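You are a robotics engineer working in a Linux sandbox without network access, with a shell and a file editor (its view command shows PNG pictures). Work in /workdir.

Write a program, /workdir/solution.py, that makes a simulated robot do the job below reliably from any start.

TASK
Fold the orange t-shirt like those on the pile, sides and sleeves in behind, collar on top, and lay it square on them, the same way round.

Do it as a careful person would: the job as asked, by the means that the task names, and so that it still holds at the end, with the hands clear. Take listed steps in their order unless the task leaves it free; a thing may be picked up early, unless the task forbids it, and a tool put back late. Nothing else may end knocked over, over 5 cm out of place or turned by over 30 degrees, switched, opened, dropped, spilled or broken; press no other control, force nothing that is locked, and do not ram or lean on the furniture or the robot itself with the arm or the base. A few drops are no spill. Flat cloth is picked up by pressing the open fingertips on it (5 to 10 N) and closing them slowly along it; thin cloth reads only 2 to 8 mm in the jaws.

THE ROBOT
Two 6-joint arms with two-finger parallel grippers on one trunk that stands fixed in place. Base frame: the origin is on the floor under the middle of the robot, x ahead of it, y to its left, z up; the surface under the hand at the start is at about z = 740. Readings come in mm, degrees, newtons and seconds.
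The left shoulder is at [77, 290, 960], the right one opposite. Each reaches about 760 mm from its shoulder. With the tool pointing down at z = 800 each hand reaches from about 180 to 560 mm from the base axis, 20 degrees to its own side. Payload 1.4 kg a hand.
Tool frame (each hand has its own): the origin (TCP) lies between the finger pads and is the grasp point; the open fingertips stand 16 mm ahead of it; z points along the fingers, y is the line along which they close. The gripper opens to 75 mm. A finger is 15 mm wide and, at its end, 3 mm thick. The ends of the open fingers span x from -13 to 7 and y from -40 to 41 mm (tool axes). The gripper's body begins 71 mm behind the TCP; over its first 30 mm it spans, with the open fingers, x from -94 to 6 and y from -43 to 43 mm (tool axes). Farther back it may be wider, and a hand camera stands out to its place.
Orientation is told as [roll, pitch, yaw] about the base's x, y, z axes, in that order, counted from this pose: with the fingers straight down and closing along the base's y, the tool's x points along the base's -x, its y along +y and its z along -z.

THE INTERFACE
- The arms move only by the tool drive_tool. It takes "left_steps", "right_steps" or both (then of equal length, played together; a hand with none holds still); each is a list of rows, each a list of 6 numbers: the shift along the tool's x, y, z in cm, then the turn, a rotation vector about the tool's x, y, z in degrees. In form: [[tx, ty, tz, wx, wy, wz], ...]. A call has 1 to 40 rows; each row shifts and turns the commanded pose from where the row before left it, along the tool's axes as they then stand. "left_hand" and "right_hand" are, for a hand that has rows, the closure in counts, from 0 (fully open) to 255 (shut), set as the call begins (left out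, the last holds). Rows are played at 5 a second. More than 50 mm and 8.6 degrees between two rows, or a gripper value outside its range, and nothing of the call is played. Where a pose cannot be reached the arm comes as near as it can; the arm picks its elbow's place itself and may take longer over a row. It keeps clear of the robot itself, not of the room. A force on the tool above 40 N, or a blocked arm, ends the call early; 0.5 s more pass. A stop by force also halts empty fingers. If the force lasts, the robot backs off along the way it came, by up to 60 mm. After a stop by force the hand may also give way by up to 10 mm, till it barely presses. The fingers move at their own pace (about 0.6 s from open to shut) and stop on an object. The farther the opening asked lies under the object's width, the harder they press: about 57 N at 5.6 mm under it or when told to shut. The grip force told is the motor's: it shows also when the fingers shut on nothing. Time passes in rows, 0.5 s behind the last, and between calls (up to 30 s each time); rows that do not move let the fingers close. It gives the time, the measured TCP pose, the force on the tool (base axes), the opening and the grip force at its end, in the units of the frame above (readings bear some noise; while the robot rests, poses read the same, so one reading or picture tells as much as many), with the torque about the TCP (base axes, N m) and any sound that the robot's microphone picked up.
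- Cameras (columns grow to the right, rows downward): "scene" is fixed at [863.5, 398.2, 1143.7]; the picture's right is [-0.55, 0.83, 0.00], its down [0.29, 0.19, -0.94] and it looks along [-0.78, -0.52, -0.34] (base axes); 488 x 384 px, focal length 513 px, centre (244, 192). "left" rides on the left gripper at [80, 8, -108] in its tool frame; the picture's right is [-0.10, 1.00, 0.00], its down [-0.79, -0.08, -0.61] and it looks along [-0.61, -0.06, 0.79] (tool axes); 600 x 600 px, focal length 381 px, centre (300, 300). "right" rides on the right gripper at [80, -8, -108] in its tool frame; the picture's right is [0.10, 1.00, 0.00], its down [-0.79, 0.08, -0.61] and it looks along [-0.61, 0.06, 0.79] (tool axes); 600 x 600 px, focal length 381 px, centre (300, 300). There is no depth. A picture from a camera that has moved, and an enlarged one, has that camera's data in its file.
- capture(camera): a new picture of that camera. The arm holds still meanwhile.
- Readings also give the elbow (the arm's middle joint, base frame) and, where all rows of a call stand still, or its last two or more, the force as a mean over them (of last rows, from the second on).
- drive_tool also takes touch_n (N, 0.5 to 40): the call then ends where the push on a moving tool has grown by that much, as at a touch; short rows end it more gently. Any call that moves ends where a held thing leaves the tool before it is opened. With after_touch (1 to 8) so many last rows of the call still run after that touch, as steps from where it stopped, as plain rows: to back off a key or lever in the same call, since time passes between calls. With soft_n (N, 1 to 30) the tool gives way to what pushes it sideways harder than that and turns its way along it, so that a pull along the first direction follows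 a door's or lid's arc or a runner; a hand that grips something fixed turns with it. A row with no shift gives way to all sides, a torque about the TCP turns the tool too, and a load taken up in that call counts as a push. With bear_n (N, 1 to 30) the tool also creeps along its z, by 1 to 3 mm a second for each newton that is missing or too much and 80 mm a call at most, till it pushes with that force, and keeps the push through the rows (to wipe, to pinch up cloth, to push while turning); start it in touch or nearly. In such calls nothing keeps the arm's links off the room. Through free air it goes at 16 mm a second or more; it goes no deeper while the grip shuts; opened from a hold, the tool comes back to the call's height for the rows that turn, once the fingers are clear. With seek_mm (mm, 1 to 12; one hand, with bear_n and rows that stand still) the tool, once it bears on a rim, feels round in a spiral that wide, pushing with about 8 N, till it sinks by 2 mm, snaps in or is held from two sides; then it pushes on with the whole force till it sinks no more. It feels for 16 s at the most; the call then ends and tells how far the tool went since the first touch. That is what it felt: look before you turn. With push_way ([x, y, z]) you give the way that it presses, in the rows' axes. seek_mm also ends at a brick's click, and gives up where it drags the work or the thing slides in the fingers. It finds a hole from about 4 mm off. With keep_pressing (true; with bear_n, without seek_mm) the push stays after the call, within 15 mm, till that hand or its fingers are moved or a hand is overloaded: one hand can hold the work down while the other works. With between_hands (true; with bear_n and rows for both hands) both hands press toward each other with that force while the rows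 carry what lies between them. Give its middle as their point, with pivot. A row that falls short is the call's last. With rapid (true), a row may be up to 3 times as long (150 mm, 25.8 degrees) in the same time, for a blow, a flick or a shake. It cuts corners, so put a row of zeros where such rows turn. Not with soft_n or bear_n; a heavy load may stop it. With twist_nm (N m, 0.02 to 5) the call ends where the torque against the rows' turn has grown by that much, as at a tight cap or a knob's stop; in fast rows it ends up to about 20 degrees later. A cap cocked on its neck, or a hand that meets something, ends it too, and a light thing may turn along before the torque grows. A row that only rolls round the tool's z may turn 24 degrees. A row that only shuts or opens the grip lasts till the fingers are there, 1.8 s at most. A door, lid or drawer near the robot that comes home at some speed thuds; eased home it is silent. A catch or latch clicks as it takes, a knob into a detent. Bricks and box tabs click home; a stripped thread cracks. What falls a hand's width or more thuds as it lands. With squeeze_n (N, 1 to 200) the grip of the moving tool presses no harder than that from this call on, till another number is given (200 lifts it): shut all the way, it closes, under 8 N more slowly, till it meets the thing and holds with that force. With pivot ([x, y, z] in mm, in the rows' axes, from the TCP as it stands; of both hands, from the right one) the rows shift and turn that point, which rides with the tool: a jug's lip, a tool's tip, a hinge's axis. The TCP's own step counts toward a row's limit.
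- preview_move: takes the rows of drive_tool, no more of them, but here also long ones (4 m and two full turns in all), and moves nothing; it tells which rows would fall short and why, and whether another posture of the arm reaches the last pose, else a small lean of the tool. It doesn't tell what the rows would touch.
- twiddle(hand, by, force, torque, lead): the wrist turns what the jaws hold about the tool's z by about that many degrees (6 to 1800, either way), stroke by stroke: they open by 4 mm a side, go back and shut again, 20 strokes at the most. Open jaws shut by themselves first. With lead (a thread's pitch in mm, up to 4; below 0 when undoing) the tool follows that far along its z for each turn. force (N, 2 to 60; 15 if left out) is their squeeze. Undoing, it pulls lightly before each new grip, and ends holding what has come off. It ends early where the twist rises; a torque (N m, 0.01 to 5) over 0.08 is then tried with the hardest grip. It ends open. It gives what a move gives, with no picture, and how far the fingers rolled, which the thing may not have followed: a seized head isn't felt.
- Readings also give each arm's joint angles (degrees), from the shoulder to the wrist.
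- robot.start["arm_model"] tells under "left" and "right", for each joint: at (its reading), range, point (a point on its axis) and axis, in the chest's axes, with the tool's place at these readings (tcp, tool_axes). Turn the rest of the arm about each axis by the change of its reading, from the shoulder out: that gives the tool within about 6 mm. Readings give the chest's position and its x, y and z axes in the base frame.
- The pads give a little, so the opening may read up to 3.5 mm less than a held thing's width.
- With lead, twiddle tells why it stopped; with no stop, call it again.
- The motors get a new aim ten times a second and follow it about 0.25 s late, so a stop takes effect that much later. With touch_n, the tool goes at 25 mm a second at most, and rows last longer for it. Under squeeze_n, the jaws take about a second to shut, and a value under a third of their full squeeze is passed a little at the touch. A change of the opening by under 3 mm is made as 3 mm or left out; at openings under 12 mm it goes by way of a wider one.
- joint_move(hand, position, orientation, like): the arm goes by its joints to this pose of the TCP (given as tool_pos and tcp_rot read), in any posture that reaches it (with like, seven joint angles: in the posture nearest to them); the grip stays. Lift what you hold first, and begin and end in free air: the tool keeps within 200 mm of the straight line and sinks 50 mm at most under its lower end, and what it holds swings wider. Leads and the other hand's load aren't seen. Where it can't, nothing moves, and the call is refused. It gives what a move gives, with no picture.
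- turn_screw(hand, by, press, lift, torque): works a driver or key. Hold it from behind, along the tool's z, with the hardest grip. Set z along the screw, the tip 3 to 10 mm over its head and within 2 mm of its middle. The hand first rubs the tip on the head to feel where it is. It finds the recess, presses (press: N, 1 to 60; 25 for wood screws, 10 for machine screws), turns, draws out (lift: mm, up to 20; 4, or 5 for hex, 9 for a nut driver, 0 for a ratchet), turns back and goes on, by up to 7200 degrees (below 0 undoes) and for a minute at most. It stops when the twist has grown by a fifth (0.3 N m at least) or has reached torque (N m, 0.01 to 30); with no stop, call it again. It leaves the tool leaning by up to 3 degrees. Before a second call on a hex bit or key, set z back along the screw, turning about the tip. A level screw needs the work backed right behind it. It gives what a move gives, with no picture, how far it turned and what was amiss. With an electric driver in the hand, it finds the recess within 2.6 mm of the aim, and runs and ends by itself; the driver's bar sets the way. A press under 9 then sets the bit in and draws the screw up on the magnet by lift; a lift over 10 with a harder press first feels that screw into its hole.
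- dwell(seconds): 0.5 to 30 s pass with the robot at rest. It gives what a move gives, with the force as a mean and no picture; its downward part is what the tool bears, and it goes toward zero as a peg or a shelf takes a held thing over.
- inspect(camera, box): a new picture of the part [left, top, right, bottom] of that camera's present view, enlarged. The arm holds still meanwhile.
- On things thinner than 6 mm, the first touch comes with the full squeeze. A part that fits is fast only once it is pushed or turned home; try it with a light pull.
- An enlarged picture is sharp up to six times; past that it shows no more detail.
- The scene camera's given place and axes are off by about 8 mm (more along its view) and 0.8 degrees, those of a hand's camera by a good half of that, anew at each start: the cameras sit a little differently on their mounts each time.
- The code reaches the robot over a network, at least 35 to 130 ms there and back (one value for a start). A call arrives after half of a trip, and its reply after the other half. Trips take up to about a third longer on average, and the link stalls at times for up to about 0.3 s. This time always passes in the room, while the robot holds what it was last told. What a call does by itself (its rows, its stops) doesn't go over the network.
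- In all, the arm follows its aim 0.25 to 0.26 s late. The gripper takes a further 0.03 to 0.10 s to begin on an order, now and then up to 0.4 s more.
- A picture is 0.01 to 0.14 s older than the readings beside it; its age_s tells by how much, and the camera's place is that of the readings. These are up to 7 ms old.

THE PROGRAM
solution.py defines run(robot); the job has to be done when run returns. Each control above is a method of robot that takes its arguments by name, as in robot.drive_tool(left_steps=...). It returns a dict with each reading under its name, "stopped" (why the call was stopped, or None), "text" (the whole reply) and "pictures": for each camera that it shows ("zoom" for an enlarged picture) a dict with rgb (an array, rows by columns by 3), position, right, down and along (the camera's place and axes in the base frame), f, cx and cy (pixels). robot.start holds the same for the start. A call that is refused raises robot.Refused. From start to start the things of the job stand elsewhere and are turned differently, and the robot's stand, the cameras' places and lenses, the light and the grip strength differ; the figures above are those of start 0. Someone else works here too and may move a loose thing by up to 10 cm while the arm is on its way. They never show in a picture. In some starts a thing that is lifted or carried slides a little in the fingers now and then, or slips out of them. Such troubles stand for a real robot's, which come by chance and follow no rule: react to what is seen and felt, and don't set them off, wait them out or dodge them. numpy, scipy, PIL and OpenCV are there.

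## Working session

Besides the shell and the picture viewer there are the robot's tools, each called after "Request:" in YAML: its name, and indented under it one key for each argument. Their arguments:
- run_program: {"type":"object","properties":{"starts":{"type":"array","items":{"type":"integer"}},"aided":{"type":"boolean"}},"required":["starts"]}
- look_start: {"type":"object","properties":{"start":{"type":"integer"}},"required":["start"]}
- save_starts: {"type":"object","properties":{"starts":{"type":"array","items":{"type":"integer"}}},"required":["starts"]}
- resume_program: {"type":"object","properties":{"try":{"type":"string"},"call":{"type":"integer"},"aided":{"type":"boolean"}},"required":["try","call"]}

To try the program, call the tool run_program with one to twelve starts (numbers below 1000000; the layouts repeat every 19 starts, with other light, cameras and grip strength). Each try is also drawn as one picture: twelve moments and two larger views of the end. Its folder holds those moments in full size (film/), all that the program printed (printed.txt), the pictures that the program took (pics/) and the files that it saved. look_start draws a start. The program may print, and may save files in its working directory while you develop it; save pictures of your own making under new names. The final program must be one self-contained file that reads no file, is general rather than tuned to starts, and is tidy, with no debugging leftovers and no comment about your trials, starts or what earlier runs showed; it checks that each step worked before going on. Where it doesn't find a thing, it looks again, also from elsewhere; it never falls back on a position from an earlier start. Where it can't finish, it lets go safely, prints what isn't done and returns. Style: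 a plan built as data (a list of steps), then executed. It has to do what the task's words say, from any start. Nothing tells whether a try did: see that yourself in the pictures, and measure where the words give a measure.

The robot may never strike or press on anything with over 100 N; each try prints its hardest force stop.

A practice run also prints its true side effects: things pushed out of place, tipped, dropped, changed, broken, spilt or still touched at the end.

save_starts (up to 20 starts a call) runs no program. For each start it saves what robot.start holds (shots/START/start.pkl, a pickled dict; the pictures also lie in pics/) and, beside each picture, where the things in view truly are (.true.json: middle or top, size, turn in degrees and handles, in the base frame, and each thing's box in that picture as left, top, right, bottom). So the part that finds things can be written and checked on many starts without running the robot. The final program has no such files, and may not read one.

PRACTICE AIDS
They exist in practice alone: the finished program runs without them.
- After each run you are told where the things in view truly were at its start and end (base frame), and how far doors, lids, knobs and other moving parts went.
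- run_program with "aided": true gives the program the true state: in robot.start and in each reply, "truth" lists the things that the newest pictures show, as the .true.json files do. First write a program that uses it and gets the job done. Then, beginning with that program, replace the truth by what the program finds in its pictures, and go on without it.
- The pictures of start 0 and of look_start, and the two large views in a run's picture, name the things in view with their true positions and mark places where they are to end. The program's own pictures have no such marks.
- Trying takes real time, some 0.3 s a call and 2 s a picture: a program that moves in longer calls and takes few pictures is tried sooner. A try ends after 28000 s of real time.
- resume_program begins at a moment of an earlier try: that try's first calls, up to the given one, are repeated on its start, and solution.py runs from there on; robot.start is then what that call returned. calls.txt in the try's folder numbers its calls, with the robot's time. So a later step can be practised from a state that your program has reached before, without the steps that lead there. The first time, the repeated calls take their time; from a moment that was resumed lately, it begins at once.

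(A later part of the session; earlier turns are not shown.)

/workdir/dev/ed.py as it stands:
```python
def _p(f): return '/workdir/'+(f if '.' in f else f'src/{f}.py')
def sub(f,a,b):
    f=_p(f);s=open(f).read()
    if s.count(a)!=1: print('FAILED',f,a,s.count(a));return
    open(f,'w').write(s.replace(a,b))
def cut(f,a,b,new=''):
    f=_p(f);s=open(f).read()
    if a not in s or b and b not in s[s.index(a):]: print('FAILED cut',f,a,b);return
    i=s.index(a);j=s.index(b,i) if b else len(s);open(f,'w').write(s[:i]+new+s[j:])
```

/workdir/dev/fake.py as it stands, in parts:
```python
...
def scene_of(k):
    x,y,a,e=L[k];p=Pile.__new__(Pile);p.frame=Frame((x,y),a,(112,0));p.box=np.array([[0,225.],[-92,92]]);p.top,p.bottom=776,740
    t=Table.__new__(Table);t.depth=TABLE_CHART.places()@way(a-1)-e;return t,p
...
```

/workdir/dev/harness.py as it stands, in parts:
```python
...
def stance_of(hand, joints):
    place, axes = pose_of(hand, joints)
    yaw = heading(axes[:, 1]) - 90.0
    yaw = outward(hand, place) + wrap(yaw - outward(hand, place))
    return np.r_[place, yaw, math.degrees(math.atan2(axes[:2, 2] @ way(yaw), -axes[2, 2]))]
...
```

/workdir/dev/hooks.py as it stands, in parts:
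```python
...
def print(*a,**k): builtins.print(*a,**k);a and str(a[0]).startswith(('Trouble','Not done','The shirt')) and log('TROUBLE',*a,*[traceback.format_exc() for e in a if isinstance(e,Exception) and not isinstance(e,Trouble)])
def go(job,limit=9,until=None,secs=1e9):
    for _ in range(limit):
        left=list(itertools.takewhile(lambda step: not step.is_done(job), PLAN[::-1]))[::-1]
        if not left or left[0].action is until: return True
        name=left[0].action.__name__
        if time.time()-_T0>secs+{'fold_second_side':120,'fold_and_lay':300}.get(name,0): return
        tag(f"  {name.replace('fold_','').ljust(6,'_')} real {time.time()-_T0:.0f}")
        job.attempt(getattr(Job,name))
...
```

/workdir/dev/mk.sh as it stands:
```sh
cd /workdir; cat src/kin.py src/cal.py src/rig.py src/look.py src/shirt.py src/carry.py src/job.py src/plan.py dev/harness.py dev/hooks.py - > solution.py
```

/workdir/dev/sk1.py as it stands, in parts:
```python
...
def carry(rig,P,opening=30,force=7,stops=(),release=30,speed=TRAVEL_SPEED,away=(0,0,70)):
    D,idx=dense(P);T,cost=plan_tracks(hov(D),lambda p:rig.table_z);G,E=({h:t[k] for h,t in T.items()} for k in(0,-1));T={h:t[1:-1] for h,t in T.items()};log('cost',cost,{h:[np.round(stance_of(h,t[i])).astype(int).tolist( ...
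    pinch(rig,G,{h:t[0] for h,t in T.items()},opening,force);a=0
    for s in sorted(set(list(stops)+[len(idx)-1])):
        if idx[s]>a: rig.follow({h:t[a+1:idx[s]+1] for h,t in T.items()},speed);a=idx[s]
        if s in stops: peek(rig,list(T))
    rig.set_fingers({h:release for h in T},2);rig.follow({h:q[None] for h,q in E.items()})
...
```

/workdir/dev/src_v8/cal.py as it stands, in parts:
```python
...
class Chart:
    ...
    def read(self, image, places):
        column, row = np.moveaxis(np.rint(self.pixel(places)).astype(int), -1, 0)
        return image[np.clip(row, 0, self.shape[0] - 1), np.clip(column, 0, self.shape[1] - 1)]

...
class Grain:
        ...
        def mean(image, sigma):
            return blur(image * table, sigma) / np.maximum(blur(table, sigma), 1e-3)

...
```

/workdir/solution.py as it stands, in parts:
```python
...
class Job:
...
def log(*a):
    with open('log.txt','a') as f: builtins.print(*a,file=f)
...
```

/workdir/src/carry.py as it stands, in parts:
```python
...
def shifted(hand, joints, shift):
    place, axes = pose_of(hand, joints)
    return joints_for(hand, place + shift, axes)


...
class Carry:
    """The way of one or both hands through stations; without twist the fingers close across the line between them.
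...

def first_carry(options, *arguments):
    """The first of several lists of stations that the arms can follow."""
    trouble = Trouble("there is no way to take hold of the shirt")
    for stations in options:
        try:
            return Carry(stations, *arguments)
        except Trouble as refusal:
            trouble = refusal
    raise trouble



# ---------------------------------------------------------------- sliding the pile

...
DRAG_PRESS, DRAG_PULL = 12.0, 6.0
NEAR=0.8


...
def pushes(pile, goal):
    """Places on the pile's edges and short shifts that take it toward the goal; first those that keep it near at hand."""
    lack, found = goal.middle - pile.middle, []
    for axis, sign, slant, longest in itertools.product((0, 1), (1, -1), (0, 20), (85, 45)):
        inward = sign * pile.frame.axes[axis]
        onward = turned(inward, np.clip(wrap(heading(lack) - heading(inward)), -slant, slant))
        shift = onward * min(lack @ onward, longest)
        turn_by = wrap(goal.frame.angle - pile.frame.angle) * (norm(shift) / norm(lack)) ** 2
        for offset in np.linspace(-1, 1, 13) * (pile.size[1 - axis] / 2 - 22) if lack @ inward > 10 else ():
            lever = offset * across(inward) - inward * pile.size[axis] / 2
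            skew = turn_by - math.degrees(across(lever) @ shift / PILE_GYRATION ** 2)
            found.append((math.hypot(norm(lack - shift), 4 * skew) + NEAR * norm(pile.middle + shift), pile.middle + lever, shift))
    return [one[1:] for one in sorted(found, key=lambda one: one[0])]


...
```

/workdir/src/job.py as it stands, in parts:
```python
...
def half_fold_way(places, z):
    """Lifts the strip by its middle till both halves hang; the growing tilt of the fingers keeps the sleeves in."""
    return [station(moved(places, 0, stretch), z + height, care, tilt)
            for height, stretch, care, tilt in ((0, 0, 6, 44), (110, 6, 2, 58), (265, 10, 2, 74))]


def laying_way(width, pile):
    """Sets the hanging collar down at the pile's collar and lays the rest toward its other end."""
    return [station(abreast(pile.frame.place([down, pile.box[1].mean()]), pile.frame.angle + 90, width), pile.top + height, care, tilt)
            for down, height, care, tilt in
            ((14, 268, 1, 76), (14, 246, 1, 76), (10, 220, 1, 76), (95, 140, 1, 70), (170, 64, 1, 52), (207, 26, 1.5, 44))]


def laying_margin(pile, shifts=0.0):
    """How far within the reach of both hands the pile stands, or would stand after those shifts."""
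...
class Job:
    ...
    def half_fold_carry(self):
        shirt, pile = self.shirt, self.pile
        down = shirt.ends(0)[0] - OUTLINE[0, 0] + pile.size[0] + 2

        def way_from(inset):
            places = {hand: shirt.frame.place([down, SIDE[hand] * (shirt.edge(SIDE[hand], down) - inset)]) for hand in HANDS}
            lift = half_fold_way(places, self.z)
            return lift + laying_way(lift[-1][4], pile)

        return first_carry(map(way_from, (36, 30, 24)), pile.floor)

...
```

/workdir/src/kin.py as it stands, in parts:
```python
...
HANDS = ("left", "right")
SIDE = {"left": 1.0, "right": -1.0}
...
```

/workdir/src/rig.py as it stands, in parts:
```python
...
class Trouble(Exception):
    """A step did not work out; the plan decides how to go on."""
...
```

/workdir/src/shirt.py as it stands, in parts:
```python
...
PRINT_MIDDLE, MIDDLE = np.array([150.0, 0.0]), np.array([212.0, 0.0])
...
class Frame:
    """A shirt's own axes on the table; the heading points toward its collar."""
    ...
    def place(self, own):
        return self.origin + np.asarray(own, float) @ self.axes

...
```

```bash
cd /workdir && cat src/kin.py src/rig.py
```

```text
import collections
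import contextlib
import copy
import itertools
import math

import cv2
import numpy as np
from scipy import ndimage
from scipy.spatial import cKDTree
from scipy.spatial.distance import cdist
from scipy.spatial.transform import Rotation

# ---------------------------------------------------------------- geometry (mm, degrees)

UP = np.array([0.0, 0.0, 1.0])


def norm(v):
    return np.linalg.norm(v, axis=-1)


def unit(v):
    v = np.asarray(v, float)
    return v / np.maximum(norm(v), 1e-9)[..., None]


def dot(a, b):
    return (a * b).sum(-1)


def wrap(angle, period=360.0):
    return (angle + period / 2) % period - period / 2


def heading(v):
    v = np.asarray(v, float)
    return np.degrees(np.arctan2(v[..., 1], v[..., 0]))


def way(angle):
    return np.stack([np.cos(np.radians(angle)), np.sin(np.radians(angle))], -1)


def across(v):
    return np.stack([-v[..., 1], v[..., 0]], -1)


def at_height(xy, z):
    xy = np.asarray(xy, float)[..., :2]
    return np.concatenate([xy, (np.zeros(xy.shape[:-1]) + z)[..., None]], -1)


def turn(vector):
    return Rotation.from_rotvec(np.asarray(vector, float), degrees=True).as_matrix()


def turn_of(matrix):
    return Rotation.from_matrix(matrix).as_rotvec(degrees=True)


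def grid(*axes):
    return np.stack(np.meshgrid(*axes, indexing="ij"), -1).reshape(-1, len(axes)).astype(float)


def disc(radius):
    size = 2 * int(round(radius)) + 1
    return cv2.getStructuringElement(cv2.MORPH_ELLIPSE, (size, size))


def blur(image, sigma):
    return cv2.GaussianBlur(np.asarray(image, np.float32), (0, 0), sigma)


# ---------------------------------------------------------------- the arms

HANDS = ("left", "right")
SIDE = {"left": 1.0, "right": -1.0}
OTHER = {"left": "right", "right": "left"}
BASE = {hand: np.array([60.0, 300.0 * SIDE[hand], 960.0]) for hand in HANDS}
DOWN = np.diag([-1.0, 1.0, -1.0])
LOW = np.array([-148.0, -60.0, 24.0, -88.0, 12.0, -118.0])
HIGH = np.array([173.0, 118.0, 165.0, 88.0, 168.0, 118.0])
UPPER_ARM, FOREARM, FOREARM_KINK, WRIST = 264.0, 252.2, 13.76, 74.0
TCP = np.array([43.9, 0.0, 166.3])            # from the wrist's centre, in tool axes
TIP = TCP + [3.0, 0.0, 16.0]                  # between the fingertips
LENS = TCP + [80.0, 0.0, -108.0]
FULL_OPENING = 75.0


def attitude(yaw, lean, roll=0.0):
    """Tool axes: fingers down, rolled about themselves, leaned forward, then turned by yaw."""
    angles = np.stack(np.broadcast_arrays(yaw, -np.asarray(lean, float), roll), -1)
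    matrix = Rotation.from_euler("ZYZ", angles.reshape(-1, 3), degrees=True).as_matrix()
    return (matrix @ DOWN).reshape(angles.shape[:-1] + (3, 3))


def links(hand, joints):
    """Shoulder, elbow, wrist joint, wrist centre and tool axes."""
    side = SIDE[hand]
    q = np.moveaxis(np.radians(joints), -1, 0)[..., None]
    out = np.concatenate([np.cos(q[0]), -side * np.sin(q[0]), 0 * q[0]], -1)

    def along(angle):
        return np.sin(angle) * out + np.cos(angle) * UP

    pitch = q[1] + q[2] + q[3]
    shoulder = BASE[hand] + 20.0 * out
    elbow = shoulder + UPPER_ARM * along(q[1])
    wrist = elbow + FOREARM * along(q[1] + q[2] - math.radians(FOREARM_KINK))
    swing = side * (q[4] - math.pi / 2)
    z = np.cos(swing) * along(pitch) + np.sin(swing) * np.cross(UP, out)
    back = -along(pitch - math.pi / 2)
    x = np.cos(q[5]) * back - side * np.sin(q[5]) * np.cross(z, back)
    return shoulder, elbow, wrist, wrist + WRIST * along(pitch), np.stack([x, np.cross(z, x), z], -1)


def pose_of(hand, joints, point=TIP):
    *_, centre, axes = links(hand, joints)
    return centre + axes @ point, axes


def joints_for(hand, place, axes, point=TIP):
    """Joint angles for a pose; out of reach the elbow comes out beyond its range."""
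    side = SIDE[hand]
    w = place - axes @ point - BASE[hand]
    out = unit(w * [1.0, 1.0, 0.0])
    x, z = axes[..., 0], axes[..., 2]
    pitch = np.arctan2(dot(z, out), z[..., 2]) % (2 * math.pi)
    swing = np.arcsin(np.clip(dot(z, np.cross(UP, out)), -1, 1))
    back = np.cos(pitch)[..., None] * out - np.sin(pitch)[..., None] * UP
    roll = np.arctan2(dot(np.cross(back, x), z), dot(back, x))
    u, v = dot(w, out) - 20.0 - WRIST * np.sin(pitch), w[..., 2] - WRIST * np.cos(pitch)
    bend = np.arccos(np.clip((u * u + v * v - UPPER_ARM ** 2 - FOREARM ** 2) / (2 * UPPER_ARM * FOREARM), -1, 1))
    lift = np.arctan2(u, v) - np.arctan2(FOREARM * np.sin(bend), UPPER_ARM + FOREARM * np.cos(bend))
    bend = bend + math.radians(FOREARM_KINK)
    return np.degrees(np.stack([-side * np.arctan2(out[..., 1], out[..., 0]), lift, bend, pitch - lift - bend,
                                math.pi / 2 + side * swing, -side * roll], -1))


def slack(joints):
    return np.minimum(joints - LOW, HIGH - joints).min(-1)


HAND_BALLS = np.array([[0, 0, 0, 42], [0, 0, 50, 36], [0, 0, 90, 48], [25, 35, 100, 26], [25, -35, 100, 26],
                       [-25, 35, 100, 26], [-25, -35, 100, 26], [35, 15, 135, 24], [35, -15, 135, 24],
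                       [44, 0, 165, 20], [75, 0, 50, 14], [130, 0, 50, 24]], float)
BALL_RADII = np.r_[[42.0] * 4, [40.0] * 4, HAND_BALLS[:, 3]]
WIDE_RADII = BALL_RADII + np.r_[0, 0, 13, 13, 13, 6, 0, 0, 6, [0] * 11]      # with more room at elbow and wrist


def balls(hand, joints):
    """Centres of spheres (BALL_RADII) that wrap the arm, the gripper and its camera."""
    shoulder, elbow, wrist, centre, axes = links(hand, joints)
    arm = [a + (b - a) * k for a, b in ((shoulder, elbow), (elbow, wrist)) for k in (0.25, 0.5, 0.75, 1.0)]
    tool = centre[..., None, :] + np.einsum("...ij,kj->...ki", axes, HAND_BALLS[:, :3])
    return np.concatenate([np.stack(arm, -2), tool], -2)


def arms_gap(joints):
    a, b = (balls(hand, joints[hand]) for hand in HANDS)
    return (norm(a[..., :, None, :] - b[..., None, :, :]) - WIDE_RADII[:, None] - WIDE_RADII).min((-1, -2))


def trunk_distance(points):
    """Distance from the beam that carries the arms and from the post on it."""
    beam = norm(np.maximum(np.abs(points - [10.0, 0.0, 860.0]) - [135.0, 385.0, 35.0], 0))
    return np.minimum(beam, norm(points[..., :2]) - 45.0)


def trunk_gap(hand, joints):
    return (trunk_distance(balls(hand, joints)) - BALL_RADII)[..., 6:].min(-1)


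def outward(hand, place):
    return heading(np.asarray(place)[..., :2] - BASE[hand][:2])


def distance(hand, place):
    return norm(np.asarray(place)[..., :2] - BASE[hand][:2])


# ---------------------------------------------------------------- moving

class Trouble(Exception):
    """A step did not work out; the plan decides how to go on."""


ROW_TIME, ROW_TURN, TRAVEL_SPEED = 0.2, 7.4, 210.0
FRICTION_LAG = np.array([0.17, 0.55, 0.35, 0.25, 0.35, 0.35])
ARMS_GAP, TRUNK_GAP, FLOOR_GAP = 62.0, 42.0, 9.0
ATTITUDES = grid(np.arange(-180, 180, 15), [-62, -45, -30, -15, 0, 8, 16, 24, 31, 38, 44, 55, 67, 80, 95, 110], [0])
FAR_ATTITUDES = grid([-45, -30, -18, -8, 0, 8, 18, 30, 45], [62, 75, 86, 96, 106], np.arange(-88, 89, 22))
ROLLED_ATTITUDES = grid(np.arange(-180, 180, 15), [-62, -45, 55, 67, 80, 95], [-48, -24, 24, 48])
PINCH_TILT = 44.0                             # lets two hands pinch a hand's width apart
BULKY = np.r_[4:15, 18, 19]                   # the balls from the forearm on, without the fingers


def through(points, pieces=12):
    """A finely drawn polyline through the given points."""
    points = np.asarray(points, float)
    ticks = np.linspace(0, len(points) - 1, (len(points) - 1) * pieces + 1)
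    return np.column_stack([np.interp(ticks, np.arange(len(points)), column) for column in points.T])


def rows_of(tracks, speed):
    """Resamples finely drawn joint tracks into rows that all hands play together."""
    span = 0.0
    for hand, track in tracks.items():
        place, axes = pose_of(hand, track, TCP)
        turned = norm(turn_of(axes[:-1].transpose(0, 2, 1) @ axes[1:]))
        span = np.maximum(span, np.maximum(norm(np.diff(place, axis=0)) / (speed * ROW_TIME), turned / ROW_TURN))
    clock = np.r_[0.0, np.cumsum(span + 1e-6)]
    ticks = np.linspace(0, clock[-1], math.ceil(clock[-1]) + 1)[1:]
    return {hand: np.column_stack([np.interp(ticks, clock, q) for q in track.T]) for hand, track in tracks.items()}


def twists_of(hand, choices, tilt):
    """How far each attitude twists the ridge of cloth in the jaws, with the hand one way round and the other."""
    if not tilt:
        return [np.abs(wrap(choices[:, 0] + flip)) for flip in (0, 180)]
    level, rise = way(tilt - PINCH_TILT)
    wanted = np.array([-SIDE[hand] * level, 0.0, rise]) @ attitude(*choices.T)[..., ::2]
    return [np.degrees(np.arccos(np.clip(wanted @ way(angle), -1, 1))) for angle in (180 - PINCH_TILT, PINCH_TILT - 14)]


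def has_room(hand, joints, floor):
    """Whether the arm keeps clear of the trunk and of what lies below it."""
    spheres = balls(hand, joints)[..., BULKY, :]
    return ((spheres[..., 2] - BALL_RADII[BULKY] - floor(spheres)).min(-1) > FLOOR_GAP) & (trunk_gap(hand, joints) > TRUNK_GAP)


class Postures:
    """The ways in which a hand can reach a waypoint, with their costs for the hand one way round and the other.

    A waypoint is x, y, z, the heading of the ridge of cloth in the jaws, how much that matters, and the fingers'
    wanted tilt along the ridge toward the other hand (0 leaves it free).
    """

    def __init__(self, hand, waypoint, floor):
        ridge, care, tilt = waypoint[3:]
        far = FAR_ATTITUDES[(FAR_ATTITUDES[:, 2] == 0) | (tilt > 0)] + [outward(hand, waypoint) - ridge, 0, 0]
        choices = [ATTITUDES] + [far] * int(distance(hand, waypoint) > 600)
        if tilt > PINCH_TILT:
            choices.append(ROLLED_ATTITUDES[np.min(twists_of(hand, ROLLED_ATTITUDES, tilt), 0) < 20])
        choices = np.vstack(choices)
        joints = joints_for(hand, waypoint[:3], attitude(*(choices + [ridge, 0, 0]).T))
        fits = np.flatnonzero(slack(joints) > 4.0)
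        fits = fits[has_room(hand, joints[fits], floor)]
        if not len(fits):
            raise Trouble(f"the {hand} hand cannot reach {np.round(waypoint[:3])}")
        self.joints = joints[fits]
        self.spheres = balls(hand, self.joints)[:, 2:].astype(np.float32)
        strain = 0.1 * (choices[fits, 1] / 45) ** 2 + np.abs(choices[fits, 2]) / 200 + 0.5 / slack(self.joints)
        self.costs = [strain + care * ((twist / 45) ** 2 + 2000 * (twist > 100)) for twist in twists_of(hand, choices[fits], tilt)]

    def gaps(self, other):
        apart = cdist(self.spheres.reshape(-1, 3), other.spheres.transpose(1, 0, 2).reshape(-1, 3))
        apart = (apart.reshape(self.spheres.shape[:2] + (-1,)) - WIDE_RADII[2:, None]).min(1)
        return (apart.reshape(len(apart), -1, len(other.joints)) - WIDE_RADII[2:, None]).min(1)

    def steps_from(self, other):
        return (cdist(self.joints, other.joints, "sqeuclidean") / 45 ** 2).astype(np.float32)


def plan_tracks(paths, floor, start=None):
    """The cheapest joint tracks along the hands' waypoints that keep the arms apart, and their cost."""
    options = [[Postures(hand, waypoint, floor) for waypoint in path] for hand, path in paths.items()]
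    for hand, line in zip(paths if start else (), options):
        line[0].costs = [cost + (norm(line[0].joints - start[hand]) / 20) ** 2 for cost in line[0].costs]
    crowding = [np.maximum(0, ARMS_GAP - both[0].gaps(both[1])) ** 2 / 12 if len(both) == 2 else 0.0
                for both in zip(*options)]
    steps = [[line[k].steps_from(line[k - 1]) for k in range(1, len(line))] for line in options]
    best = None
    for flips in np.ndindex((2,) * len(paths)):
        totals = []
        for k, both in enumerate(zip(*options)):
            total = totals[-1] if k else 0.0
            if k and len(both) == 1:
                total = (steps[0][k - 1] + total).min(1)
            elif k:
                rows, columns = (np.argsort(total.min(axis))[:40] for axis in (1, 0))
                total = (steps[0][k - 1][:, rows, None] + total[np.ix_(rows, columns)]).min(1)
                total = (total[:, :, None] + steps[1][k - 1].T[columns]).min(1)
            totals.append(total + crowding[k] + sum(np.ix_(*(one.costs[flip] for one, flip in zip(both, flips)))))
        if best is None or totals[-1].min() < best[-1].min():
            best = totals
    if best[-1].min() > 100:
        raise Trouble("the hands would wring the cloth or meet each other")
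    picks = []
    for k in reversed(range(len(best))):
        onward = sum(np.ix_(*(line[k][pick] for line, pick in zip(steps, picks[0])))) if picks else 0.0
        picks.insert(0, np.unravel_index((best[k] + onward).argmin(), best[k].shape))
    tracks = {hand: np.array([one.joints[pick[i]] for one, pick in zip(options[i], picks)]) for i, hand in enumerate(paths)}
    if len(tracks) == 2 and arms_gap({hand: through(track, 3) for hand, track in tracks.items()}).min() < ARMS_GAP - 12:
        raise Trouble("the arms would be in each other's way")
    return tracks, best[-1].min()


class Rig:
    """The robot, moved in calibrated coordinates."""

    def __init__(self, robot):
        self.robot, self.reply = robot, robot.start
        self.calibration = Calibration()
        self.order, self.aim, self.trend, self.adrift = {}, {}, {}, set()
        self.take_readings_as_orders(HANDS)

    @property
    def table_z(self):
        return self.calibration.table_z

    def read_pose(self, hand):
        axes = Rotation.from_euler("xyz", self.reply[hand + "_tcp_rot"], degrees=True).as_matrix() @ DOWN
        return np.array(self.reply[hand + "_tool_pos"], float), axes

    def read_joints(self, hand):
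        return joints_for(hand, *self.read_pose(hand), TCP)

    def corrected(self, hand, joints):
        return joints + self.calibration.joint_error(hand, joints)

    def joints(self, hand):
        """The true joint angles that the hand was last sent to."""
        return self.corrected(hand, self.aim[hand])

    def held(self, hands):
        return {hand: self.joints(hand) for hand in hands}

    def tip(self, hand):
        return pose_of(hand, self.corrected(hand, self.read_joints(hand)))[0]

    def width(self, hand):
        return self.reply[hand + "_gripper_width"]

    def force(self, hand):
        return np.array(self.reply.get(hand + "_mean force", self.reply[hand + "_ft_force"]), float)

    def take_readings_as_orders(self, hands):
        for hand in hands:
            self.order[hand], self.aim[hand], self.trend[hand] = self.read_pose(hand), self.read_joints(hand), np.zeros(6)

    def step_to(self, hand, joints):
        """The row that takes the hand's order to true joint angles, ahead of friction."""
        error = self.calibration.joint_error
        aim = joints - error(hand, joints - error(hand, joints))
        self.trend[hand], self.aim[hand] = np.clip(self.trend[hand] + aim - self.aim[hand], -1, 1), aim
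        place, axes = self.order[hand]
        goal = pose_of(hand, np.clip(aim + FRICTION_LAG * self.trend[hand], LOW, HIGH), TCP)
        shift, turned = axes.T @ (goal[0] - place), turn_of(axes.T @ goal[1])
        share = 1 / max(1, norm(shift) / 49.8, norm(turned) / 8.55)
        self.order[hand] = place + axes @ shift * share, axes @ turn(turned * share)
        return (np.r_[shift / 10, turned] * share).tolist()

    def drive(self, steps, opening=None):
        """Plays rows; False if one of them fell short."""
        options = {}
        for hand, rows in steps.items():
            options[hand + "_steps"] = rows
            if opening is not None:
                options[hand + "_hand"] = int(round(255 * (1 - opening / FULL_OPENING)))
        try:
            self.reply = self.robot.drive_tool(**options)
            fault = self.reply["stopped"]
        except self.robot.Refused as refusal:
            fault = str(refusal)
        short = any("out of reach" in key for key in self.reply)
        if fault or short:
            self.adrift.update(steps)
            self.take_readings_as_orders([hand for hand, rows in steps.items() if fault or np.any(rows)])
        if fault:
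            raise Trouble(f"a move was cut short: {fault}")
        return not short

    def anchor(self):
        """After a move was cut short only a whole pose makes the hand's order certain again, since rows tell changes."""
        for hand in sorted(self.adrift):
            place, axes = self.order[hand]
            angles = Rotation.from_matrix(axes @ DOWN).as_euler("xyz", degrees=True)
            with contextlib.suppress(self.robot.Refused):
                self.reply = self.robot.joint_move(hand=hand, position=place.tolist(), orientation=angles.tolist(),
                                                   like=list(self.reply[hand + "_joint angles"]))
                self.adrift.remove(hand)

    def play(self, rows, opening=None):
        """Drives the hands through rows of joint angles, going on past a row that falls a little short."""
        count, first, shortfalls = len(next(iter(rows.values()))), 0, 0
        while first < count:
            batch = {hand: joints[first:first + 40] for hand, joints in rows.items()}
            if self.drive({hand: [self.step_to(hand, q) for q in batch[hand]] for hand in rows}, opening):
                first += 40
                continue
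            shortfalls += 1
            first += 1 + sum(norm(batch[hand] - self.joints(hand)) for hand in rows).argmin()
            if shortfalls > 5:
                raise Trouble("the arms cannot follow their way")

    def follow(self, tracks, speed=TRAVEL_SPEED, opening=None):
        """Drives the hands from where they are along tracks of joint angles."""
        tracks = {hand: through(np.vstack([self.joints(hand), track]), 6) for hand, track in tracks.items()}
        self.play(rows_of(tracks, speed), opening)

    def travel(self, goals, opening=None):
        """Takes empty hands to joint angles, keeping clear of each other, the trunk and the cloth."""
        now = {hand: self.joints(hand) for hand in HANDS}
        end = {hand: goals.get(hand, now[hand]) for hand in HANDS}
        best = None
        for detours in grid(range(4), range(4)).astype(int):
            tracks, gaps = {}, []
            for hand, detour in zip(HANDS, detours):
                middle = (now[hand] + end[hand]) / 2
                middle += ([0] * 6, [0, -12, -5, 0, 0, 0], [-18, -14, 0, 0, 0, 0], [-40, -25, 5, 0, 0, 0])[detour]
                tracks[hand] = through([now[hand], middle, end[hand]])
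                low = (balls(hand, tracks[hand])[..., 2] - BALL_RADII).min(1)
                gaps += [trunk_gap(hand, tracks[hand]), 35.0 + low - min(low[0], low[-1], self.table_z + 110)]
            gaps.append(arms_gap(tracks) - 30.0)
            fault = sum(max(0.0, min(30.0, gap[0], gap[-1]) - gap.min()) for gap in gaps)
            if best is None or fault + detours.sum() < best[0]:
                best = fault + detours.sum(), tracks
            if best[0] < 1:
                break
        self.play(rows_of(best[1], TRAVEL_SPEED), opening)

    def set_fingers(self, hands, opening):
        self.drive({hand: [[0.0] * 6] for hand in hands}, opening)

    def shot_of(self, hand, picture):
        shot = Shot(hand, picture, self.read_joints(hand))
        shot.hide_balls(balls(OTHER[hand], self.read_joints(OTHER[hand])), BALL_RADII + 8)
        self.calibration.add(shot, self.width(hand) > FULL_OPENING - 1)
        return shot

    def shoot(self, hand):
        return self.shot_of(hand, self.robot.capture(camera=hand)["pictures"][hand])
```

```bash
cd /workdir/dev && cat > t37.py <<'E'
from fake import *
import sys,fake
t,p=scene_of(1)
og=fake.arms_gap
def ag(j):
    g=og(j);k=g.argmin();print(len(g)//3,'min',round(g.min()),'at',k/3,g[max(k//3*3-3,0):k//3*3+7].round())
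    for i in (k//3*3,min(k//3*3+3,len(g)-1)): print('    ',*[(stance_of(h,j[h][i]).round(),j[h][i].round()) for h in HANDS])
    return g
fake.arms_gap=ag
for x,y in ((640,-60),(610,-100),(610,0),(580,-140)):
        q=p.shifted(0);q.frame=Frame((x,y),45,p.box.mean(1))
        st=half_fold_way({h:Frame((480,140),16,MIDDLE).place([220,48*SIDE[h]]) for h in HANDS},740.)
        try: c=Carry(st+laying_way(st[-1][4],q),q.floor).cost;print(c)
        except Trouble as e: print(e)
E
python3 t37.py
```

```text
17 min 46 at 1.0 [66. 57. 50. 46. 51. 59. 69. 76. 84. 87.]
     (array([459., 184., 740., -89.,  44.]), array([  3.,  45., 101.,  30.,  46., -84.])) (array([486.,  92., 740.,  76.,  44.]), array([ 37.,  59.,  77.,   7.,  64., -30.]))
     (array([459., 185., 795., -74.,  55.]), array([ -0.,  32., 117.,  11.,  38., -64.])) (array([486.,  90., 795.,  91.,  44.]), array([ 35.,  58.,  63.,  31.,  55., -47.]))
20 min 46 at 4.0 [59. 53. 48. 46. 51. 59. 69. 76. 84. 87.]
     (array([459., 184., 751., -89.,  44.]), array([  3.,  43., 101.,  32.,  46., -84.])) (array([486.,  92., 740.,  76.,  44.]), array([ 37.,  59.,  77.,   7.,  64., -30.]))
     (array([459., 185., 795., -74.,  55.]), array([ -0.,  32., 117.,  11.,  38., -64.])) (array([486.,  90., 795.,  91.,  44.]), array([ 35.,  58.,  63.,  31.,  55., -47.]))
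20 min 46 at 4.0 [66. 58. 52. 46. 52. 59. 69. 76. 84. 87.]
     (array([459., 184., 740., -89.,  44.]), array([  3.,  45., 101.,  30.,  46., -84.])) (array([486.,  92., 751.,  76.,  44.]), array([ 37.,  57.,  77.,   9.,  64., -30.]))
     (array([459., 185., 795., -74.,  55.]), array([ -0.,  32., 117.,  11.,  38., -64.])) (array([486.,  90., 795.,  91.,  44.]), array([ 35.,  58.,  63.,  31.,  55., -47.]))
the arms would be in each other's way
17 min 46 at 1.0 [66. 57. 50. 46. 51. 59. 69. 76. 84. 87.]
     (array([459., 184., 740., -89.,  44.]), array([  3.,  45., 101.,  30.,  46., -84.])) (array([486.,  92., 740.,  76.,  44.]), array([ 37.,  59.,  77.,   7.,  64., -30.]))
     (array([459., 185., 795., -74.,  55.]), array([ -0.,  32., 117.,  11.,  38., -64.])) (array([486.,  90., 795.,  91.,  44.]), array([ 35.,  58.,  63.,  31.,  55., -47.]))
20 min 46 at 4.0 [59. 53. 48. 46. 51. 59. 69. 76. 84. 87.]
     (array([459., 184., 751., -89.,  44.]), array([  3.,  43., 101.,  32.,  46., -84.])) (array([486.,  92., 740.,  76.,  44.]), array([ 37.,  59.,  77.,   7.,  64., -30.]))
     (array([459., 185., 795., -74.,  55.]), array([ -0.,  32., 117.,  11.,  38., -64.])) (array([486.,  90., 795.,  91.,  44.]), array([ 35.,  58.,  63.,  31.,  55., -47.]))
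20 min 46 at 4.0 [66. 58. 52. 46. 52. 59. 69. 76. 84. 87.]
     (array([459., 184., 740., -89.,  44.]), array([  3.,  45., 101.,  30.,  46., -84.])) (array([486.,  92., 751.,  76.,  44.]), array([ 37.,  57.,  77.,   9.,  64., -30.]))
     (array([459., 185., 795., -74.,  55.]), array([ -0.,  32., 117.,  11.,  38., -64.])) (array([486.,  90., 795.,  91.,  44.]), array([ 35.,  58.,  63.,  31.,  55., -47.]))
the arms would be in each other's way
17 min 46 at 1.0 [66. 57. 50. 46. 51. 59. 69. 76. 84. 87.]
     (array([459., 184., 740., -89.,  44.]), array([  3.,  45., 101.,  30.,  46., -84.])) (array([486.,  92., 740.,  76.,  44.]), array([ 37.,  59.,  77.,   7.,  64., -30.]))
     (array([459., 185., 795., -74.,  55.]), array([ -0.,  32., 117.,  11.,  38., -64.])) (array([486.,  90., 795.,  91.,  44.]), array([ 35.,  58.,  63.,  31.,  55., -47.]))
20 min 46 at 4.0 [59. 53. 48. 46. 51. 59. 69. 76. 84. 87.]
     (array([459., 184., 751., -89.,  44.]), array([  3.,  43., 101.,  32.,  46., -84.])) (array([486.,  92., 740.,  76.,  44.]), array([ 37.,  59.,  77.,   7.,  64., -30.]))
     (array([459., 185., 795., -74.,  55.]), array([ -0.,  32., 117.,  11.,  38., -64.])) (array([486.,  90., 795.,  91.,  44.]), array([ 35.,  58.,  63.,  31.,  55., -47.]))
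20 min 46 at 4.0 [66. 58. 52. 46. 52. 59. 69. 76. 84. 87.]
     (array([459., 184., 740., -89.,  44.]), array([  3.,  45., 101.,  30.,  46., -84.])) (array([486.,  92., 751.,  76.,  44.]), array([ 37.,  57.,  77.,   9.,  64., -30.]))
     (array([459., 185., 795., -74.,  55.]), array([ -0.,  32., 117.,  11.,  38., -64.])) (array([486.,  90., 795.,  91.,  44.]), array([ 35.,  58.,  63.,  31.,  55., -47.]))
the arms would be in each other's way
17 min 46 at 1.0 [66. 57. 50. 46. 48. 54. 63. 69. 76. 85.]
     (array([459., 184., 740., -89.,  44.]), array([  3.,  45., 101.,  30.,  46., -84.])) (array([486.,  92., 740.,  76.,  44.]), array([ 37.,  59.,  77.,   7.,  64., -30.]))
     (array([459., 185., 795., -74.,  44.]), array([  4.,  31., 112.,  19.,  49., -63.])) (array([486.,  90., 795.,  90.,  54.]), array([ 36.,  47.,  95.,  -9.,  58., -50.]))
20 min 46 at 4.0 [59. 53. 48. 46. 49. 54. 63. 69. 76. 85.]
     (array([459., 184., 751., -89.,  44.]), array([  3.,  43., 101.,  32.,  46., -84.])) (array([486.,  92., 740.,  76.,  44.]), array([ 37.,  59.,  77.,   7.,  64., -30.]))
     (array([459., 185., 795., -74.,  44.]), array([  4.,  31., 112.,  19.,  49., -63.])) (array([486.,  90., 795.,  90.,  54.]), array([ 36.,  47.,  95.,  -9.,  58., -50.]))
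20 min 46 at 4.0 [66. 58. 52. 46. 48. 54. 63. 69. 76. 85.]
     (array([459., 184., 740., -89.,  44.]), array([  3.,  45., 101.,  30.,  46., -84.])) (array([486.,  92., 751.,  76.,  44.]), array([ 37.,  57.,  77.,   9.,  64., -30.]))
     (array([459., 185., 795., -74.,  44.]), array([  4.,  31., 112.,  19.,  49., -63.])) (array([486.,  90., 795.,  90.,  54.]), array([ 36.,  47.,  95.,  -9.,  58., -50.]))
the arms would be in each other's way
```

```bash
cd /workdir && python3 - <<'E'
exec(open('dev/ed.py').read())
cut('carry','def first_carry','# ---------------------------------------------------------------- sliding the pile','''def first_carry(options, *arguments, easy=np.inf):
    """The first of several lists of stations that the arms can follow with ease, or else the easiest."""
    found, trouble = [], Trouble("there is no way to take hold of the shirt")
    for stations in options:
        try:
            found.append(Carry(stations, *arguments))
        except Trouble as refusal:
            trouble = refusal
        if found and found[-1].cost < easy:
            break
    if not found:
        raise trouble
    return min(found, key=lambda carry: carry.cost + 3 * found.index(carry))


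''')
sub('carry','NEAR=0.8\n','')
sub('carry','NEAR * norm','0.5 * norm')
sub('job','return first_carry(map(way_from, (36, 30, 24)), pile.floor)','return first_carry(map(way_from, (36, 30, 24)), pile.floor, easy=32)')
E
grep -n "sliding the pile" -B3 -A3 src/carry.py
sh dev/mk.sh </dev/null; cd dev; cat > t36.py <<'E'
from fake import *
import sys
t,p=scene_of(1)
for a in map(int,sys.argv[1:]):
  print('heading',a)
  for x in (670,640,610):
    o=[]
    for y in (-60,-100,-140,-180):
        q=p.shifted(0);q.frame=Frame((x,y),a,p.box.mean(1))
        def w(k):
            st=half_fold_way({h:Frame((480,140),16,MIDDLE).place([220,k*SIDE[h]]) for h in HANDS},740.);return st+laying_way(st[-1][4],q)
        try: c=first_carry(map(w,(46,52,58)),q.floor,easy=32);o.append(f'{c.cost:5.0f}/{c.stations[0,4]:3.0f}')
        except Trouble as e: o.append('      arm' if 'other' in str(e) else '      rch')
        o[-1]+=f'({laying_margin(q):4.0f})'
    print(x,*o,flush=True)
E
(timeout 500 python3 t36.py 45 > /tmp/a & timeout 500 python3 t36.py 38 >/tmp/b; wait); cat /tmp/a /tmp/b
```

```text
163-    return min(found, key=lambda carry: carry.cost + 3 * found.index(carry))
164-
165-
166:# ---------------------------------------------------------------- sliding the pile
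167-
168-STROKE_ATTITUDES = grid(np.arange(-180, 180, 10), [0, 10, 18, 24, 28, 32, 37, 43, 50], np.arange(-100, 101, 25))
169-HAND_CORNERS = np.vstack([grid([-97, 3], [-12, 12], [-87]) * share for share in (0.2, 0.4, 0.7)]       # from the fingertips
heading 45
670    29/116(  21)    34/104(  34)    36/104(   7)    38/104( -21)
640    35/116(  48)    34/104(  56)    34/104(  29)    37/104(   0)
610    42/116(  76)    36/116(  78)    35/104(  50)    35/104(  20)
heading 38
670    32/104(  22)    34/104(  35)    32/104(  18)    34/104( -10)
640    32/116(  50)    35/116(  63)    31/104(  40)    32/104(  11)
610    39/116(  78)    32/116(  89)    31/104(  61)    30/104(  32)
```

```bash
cd /workdir && cat > dev/r1.py <<'E'
def run(robot):
    job=Job(robot); log('DONE',go(job,60,secs=3000))
E
python3 - <<'E'
exec(open('dev/ed.py').read())
sub('dev/hooks.py',"{'fold_second_side':120,'fold_and_lay':300}","{'fold_second_side':120,'draw_pile_nearer':300,'fold_and_lay':400,'push_pile_back':1200}")
E
sh dev/mk.sh < dev/r1.py; python3 -c "import ast;ast.parse(open('solution.py').read())"; rm -rf dev/src_v9; cp -r src dev/src_v9; cat dev/dry.py | head -30; df -h /workdir | tail -1
```

```text
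# dry-run the planning of an experiment
src=open('/workdir/solution.py').read()
exec(src)
class R: table_z=740.
def resume(*a): return None,R
def top(*a,**k): pass
def carry(rig,P,**k):
    D,idx=dense(P);t=time.time();T,cost=plan_tracks(hov(D),lambda p:740.);T={h:t[1:-1] for h,t in T.items()};print('cost',cost,time.time()-t)
    for i in idx: print({h:np.round(stance_of(h,t[i])).astype(int).tolist() for h,t in T.items()},arms_gap(T)[i] if len(T)>1 else '')
run(None)
/dev/vda        252G  6.6G   75G   9% /
```

Request:
run_program:
  starts: [1046,1049,1062,1060,1056,1047,1054,1061,1051,1045,1048,1055]
  aided: true

```text
start 1046: the program ran to its end; ended at 1277 s after 628 calls; force stops 3, the hardest at 40 N; side effects: none; picture: runs/038_start1046/film.png
truly, at the start (base frame, mm): orange t-shirt middle [482.0, 164.0, 766.0], its own corners (two of the hem, then the upper outer ends) [[495.0, 178.0, 741.0], [429.0, 169.0, 741.0], [387.0, 162.0, 745.0], [576.0, 196.0, 741.0]], the middle of its top edge [376.0, 208.0, 741.0], 24% lying open
truly, at the end (base frame, mm): orange t-shirt middle [784.0, -182.0, 798.0], its own corners (two of the hem, then the upper outer ends) [[799.0, -108.0, 789.0], [858.0, -180.0, 794.0], [832.0, -105.0, 783.0], [852.0, -183.0, 801.0]], the middle of its top edge [888.0, -121.0, 783.0], 28% lying open
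Trouble: a move was cut short: stopped in row 10 (right hand): the force on the tool passed its limit at 40 N (the readings are from after the stop); the commanded pose is now the measured one
Trouble: a move was cut short: stopped in row 5 (right hand): the force on the tool passed its limit at 40 N (the readings are from after the stop); the commanded pose is now the measured one
Trouble: a move was cut short: stopped in row 3 (right hand): the force on the tool passed its limit at 40 N (the readings are from after the stop); the commanded pose is now the measured one

start 1049: the program ran to its end; ended at 1246 s after 624 calls; force stops 4, the hardest at 40 N; side effects: none; picture: runs/038_start1049/film.png
truly, at the start (base frame, mm): orange t-shirt middle [513.0, 196.0, 766.0], its own corners (two of the hem, then the upper outer ends) [[531.0, 201.0, 741.0], [470.0, 228.0, 741.0], [432.0, 245.0, 745.0], [609.0, 174.0, 741.0]], the middle of its top edge [446.0, 290.0, 741.0], 24% lying open
truly, at the end (base frame, mm): orange t-shirt middle [806.0, -97.0, 797.0], its own corners (two of the hem, then the upper outer ends) [[810.0, -27.0, 784.0], [869.0, -58.0, 796.0], [813.0, -12.0, 793.0], [866.0, -79.0, 797.0]], the middle of its top edge [865.0, 4.0, 783.0], 28% lying open
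Trouble: a move was cut short: stopped in row 12 (right hand): the force on the tool passed its limit at 40 N (the readings are from after the stop); the commanded pose is now the measured one
Trouble: a move was cut short: stopped in row 5 (right hand): the force on the tool passed its limit at 40 N (the readings are from after the stop); the commanded pose is now the measured one
Trouble: a move was cut short: stopped in row 3 (right hand): the force on the tool passed its limit at 40 N (the readings are from after the stop); the commanded pose is now the measured one
Trouble: a move was cut short: stopped in row 3 (right hand): the force on the tool passed its limit at 40 N (the readings are from after the stop); the commanded pose is now the measured one

start 1062: the program ran to its end; ended at 395 s after 164 calls; force stops 0; side effects: party tee pile was pushed out of place; picture: runs/038_start1062/film.png
truly, at the start (base frame, mm): orange t-shirt middle [401.0, 89.0, 766.0], its own corners (two of the hem, then the upper outer ends) [[420.0, 91.0, 741.0], [366.0, 130.0, 741.0], [331.0, 154.0, 745.0], [491.0, 49.0, 741.0]], the middle of its top edge [354.0, 194.0, 741.0], 24% lying open
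truly, at the end (base frame, mm): orange t-shirt middle [634.0, -166.0, 800.0], its own corners (two of the hem, then the upper outer ends) [[654.0, -68.0, 785.0], [697.0, -128.0, 801.0], [692.0, -104.0, 801.0], [647.0, -119.0, 792.0]], the middle of its top edge [710.0, -87.0, 783.0], 26% lying open
Trouble: the hands have not got all layers of the shirt

start 1060: the program ran to its end; ended at 320 s after 138 calls; force stops 0; side effects: party tee pile was pushed out of place; picture: runs/038_start1060/film.png
truly, at the start (base frame, mm): orange t-shirt middle [287.0, 449.0, 766.0], its own corners (two of the hem, then the upper outer ends) [[306.0, 451.0, 741.0], [251.0, 488.0, 741.0], [215.0, 511.0, 745.0], [378.0, 411.0, 741.0]], the middle of its top edge [237.0, 552.0, 741.0], 24% lying open; folded orange t-shirt middle [612.0, 113.0, 771.0], turned -44.0 degrees; folded orange t-shirt middle [609.0, 114.0, 750.0], turned -46.0 degrees
truly, at the end (base frame, mm): orange t-shirt middle [417.0, 213.0, 748.0], its own corners (two of the hem, then the upper outer ends) [[234.0, 260.0, 741.0], [286.0, 113.0, 656.0], [528.0, 103.0, 741.0], [514.0, 233.0, 741.0]], the middle of its top edge [584.0, 298.0, 742.0], 59% lying open

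start 1056: the program ran to its end; ended at 344 s after 183 calls; force stops 0; side effects: none; picture: runs/038_start1056/film.png
truly, at the start (base frame, mm): orange t-shirt middle [415.0, -329.0, 766.0], its own corners (two of the hem, then the upper outer ends) [[422.0, -346.0, 741.0], [441.0, -282.0, 741.0], [452.0, -241.0, 745.0], [407.0, -428.0, 741.0]], the middle of its top edge [498.0, -249.0, 741.0], 24% lying open; folded orange t-shirt middle [148.0, -577.0, 771.0], turned -134.0 degrees; folded orange t-shirt middle [150.0, -573.0, 750.0], turned -136.0 degrees
truly, at the end (base frame, mm): orange t-shirt middle [570.0, -134.0, 744.0], its own corners (two of the hem, then the upper outer ends) [[449.0, -374.0, 743.0], [762.0, -326.0, 742.0], [634.0, -40.0, 741.0], [337.0, -62.0, 734.0]], the middle of its top edge [557.0, 62.0, 742.0], 90% lying open

start 1047: the program ran to its end; ended at 318 s after 152 calls; force stops 0; side effects: none; picture: runs/038_start1047/film.png
truly, at the start (base frame, mm): orange t-shirt middle [483.0, 260.0, 766.0], its own corners (two of the hem, then the upper outer ends) [[502.0, 256.0, 741.0], [461.0, 308.0, 741.0], [434.0, 341.0, 745.0], [559.0, 196.0, 741.0]], the middle of its top edge [467.0, 374.0, 741.0], 24% lying open; folded orange t-shirt middle [513.0, -203.0, 771.0], turned -89.0 degrees; folded orange t-shirt middle [511.0, -200.0, 750.0], turned -91.0 degrees
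truly, at the end (base frame, mm): orange t-shirt middle [561.0, 168.0, 745.0], its own corners (two of the hem, then the upper outer ends) [[397.0, -35.0, 742.0], [688.0, -56.0, 748.0], [617.0, 242.0, 741.0], [346.0, 300.0, 745.0]], the middle of its top edge [599.0, 353.0, 742.0], 86% lying open

start 1054: the program ran to its end; ended at 312 s after 168 calls; force stops 0; side effects: none; picture: runs/038_start1054/film.png
truly, at the start (base frame, mm): orange t-shirt middle [473.0, 46.0, 766.0], its own corners (two of the hem, then the upper outer ends) [[488.0, 35.0, 741.0], [473.0, 100.0, 741.0], [462.0, 141.0, 745.0], [515.0, -43.0, 741.0]], the middle of its top edge [506.0, 156.0, 741.0], 24% lying open; folded orange t-shirt middle [513.0, -303.0, 771.0], turned -89.0 degrees; folded orange t-shirt middle [511.0, -300.0, 750.0], turned -91.0 degrees
truly, at the end (base frame, mm): orange t-shirt middle [591.0, 63.0, 748.0], its own corners (two of the hem, then the upper outer ends) [[496.0, -126.0, 742.0], [671.0, -140.0, 751.0], [700.0, 169.0, 742.0], [378.0, 136.0, 743.0]], the middle of its top edge [608.0, 250.0, 742.0], 74% lying open; folded orange t-shirt middle [513.0, -303.0, 771.0], turned -89.0 degrees; folded orange t-shirt middle [511.0, -300.0, 750.0], turned -91.0 degrees

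start 1061: the program ran to its end; ended at 314 s after 150 calls; force stops 0; side effects: none; picture: runs/038_start1061/film.png
truly, at the start (base frame, mm): orange t-shirt middle [469.0, 178.0, 766.0], its own corners (two of the hem, then the upper outer ends) [[486.0, 168.0, 741.0], [463.0, 231.0, 741.0], [447.0, 270.0, 745.0], [521.0, 93.0, 741.0]], the middle of its top edge [489.0, 291.0, 741.0], 24% lying open; folded orange t-shirt middle [513.0, -253.0, 771.0], turned -89.0 degrees; folded orange t-shirt middle [511.0, -250.0, 750.0], turned -91.0 degrees
truly, at the end (base frame, mm): orange t-shirt middle [588.0, 152.0, 746.0], its own corners (two of the hem, then the upper outer ends) [[393.0, -12.0, 746.0], [703.0, -95.0, 742.0], [629.0, 217.0, 741.0], [408.0, 329.0, 745.0]], the middle of its top edge [672.0, 320.0, 742.0], 82% lying open; folded orange t-shirt middle [513.0, -253.0, 771.0], turned -89.0 degrees; folded orange t-shirt middle [511.0, -250.0, 750.0], turned -91.0 degrees

start 1051: the program ran to its end; ended at 317 s after 156 calls; force stops 0; side effects: none; picture: runs/038_start1051/film.png
truly, at the start (base frame, mm): orange t-shirt middle [530.0, 174.0, 766.0], its own corners (two of the hem, then the upper outer ends) [[546.0, 164.0, 741.0], [524.0, 227.0, 741.0], [510.0, 266.0, 745.0], [580.0, 88.0, 741.0]], the middle of its top edge [553.0, 286.0, 741.0], 24% lying open; folded orange t-shirt middle [463.0, -203.0, 771.0], turned -89.0 degrees; folded orange t-shirt middle [461.0, -200.0, 750.0], turned -91.0 degrees
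truly, at the end (base frame, mm): orange t-shirt middle [436.0, 168.0, 746.0], its own corners (two of the hem, then the upper outer ends) [[285.0, -18.0, 742.0], [490.0, -48.0, 743.0], [667.0, 179.0, 752.0], [254.0, 293.0, 741.0]], the middle of its top edge [486.0, 356.0, 747.0], 84% lying open; folded orange t-shirt middle [463.0, -203.0, 771.0], turned -89.0 degrees; folded orange t-shirt middle [461.0, -200.0, 750.0], turned -91.0 degrees

start 1045: the program ran to its end; ended at 214 s after 111 calls; force stops 0; side effects: none; picture: runs/038_start1045/film.png
truly, at the start (base frame, mm): orange t-shirt middle [498.0, 46.0, 766.0], its own corners (two of the hem, then the upper outer ends) [[516.0, 40.0, 741.0], [480.0, 96.0, 741.0], [457.0, 132.0, 745.0], [565.0, -26.0, 741.0]], the middle of its top edge [494.0, 161.0, 741.0], 24% lying open; folded orange t-shirt middle [463.0, -353.0, 771.0], turned -89.0 degrees; folded orange t-shirt middle [461.0, -350.0, 750.0], turned -91.0 degrees
truly, at the end (base frame, mm): orange t-shirt middle [437.0, -346.0, 800.0], its own corners (two of the hem, then the upper outer ends) [[507.0, -313.0, 785.0], [486.0, -415.0, 791.0], [487.0, -346.0, 791.0], [491.0, -300.0, 794.0]], the middle of its top edge [558.0, -358.0, 790.0], 28% lying open; folded orange t-shirt middle [463.0, -353.0, 771.0], turned -89.0 degrees

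start 1048: the program ran to its end; ended at 268 s after 136 calls; force stops 0; side effects: none; picture: runs/038_start1048/film.png
truly, at the start (base frame, mm): orange t-shirt middle [537.0, 170.0, 766.0], its own corners (two of the hem, then the upper outer ends) [[556.0, 166.0, 741.0], [514.0, 218.0, 741.0], [488.0, 251.0, 745.0], [613.0, 106.0, 741.0]], the middle of its top edge [521.0, 283.0, 741.0], 24% lying open; folded orange t-shirt middle [463.0, -253.0, 771.0], turned -89.0 degrees; folded orange t-shirt middle [461.0, -250.0, 750.0], turned -91.0 degrees
truly, at the end (base frame, mm): orange t-shirt middle [441.0, -252.0, 796.0], its own corners (two of the hem, then the upper outer ends) [[526.0, -229.0, 789.0], [517.0, -292.0, 792.0], [483.0, -193.0, 801.0], [480.0, -255.0, 791.0]], the middle of its top edge [556.0, -247.0, 783.0], 27% lying open; folded orange t-shirt middle [463.0, -253.0, 771.0], turned -89.0 degrees; folded orange t-shirt middle [461.0, -250.0, 750.0], turned -91.0 degrees

start 1055: the program ran to its end; ended at 279 s after 134 calls; force stops 0; side effects: none; picture: runs/038_start1055/film.png
truly, at the start (base frame, mm): orange t-shirt middle [498.0, 52.0, 766.0], its own corners (two of the hem, then the upper outer ends) [[513.0, 40.0, 741.0], [500.0, 106.0, 741.0], [492.0, 147.0, 745.0], [536.0, -40.0, 741.0]], the middle of its top edge [537.0, 160.0, 741.0], 24% lying open; folded orange t-shirt middle [463.0, -303.0, 771.0], turned -89.0 degrees; folded orange t-shirt middle [461.0, -300.0, 750.0], turned -91.0 degrees
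truly, at the end (base frame, mm): orange t-shirt middle [667.0, 29.0, 758.0], its own corners (two of the hem, then the upper outer ends) [[724.0, 247.0, 742.0], [704.0, 165.0, 741.0], [663.0, -24.0, 741.0], [624.0, 140.0, 757.0]], the middle of its top edge [722.0, -66.0, 748.0], 29% lying open
```

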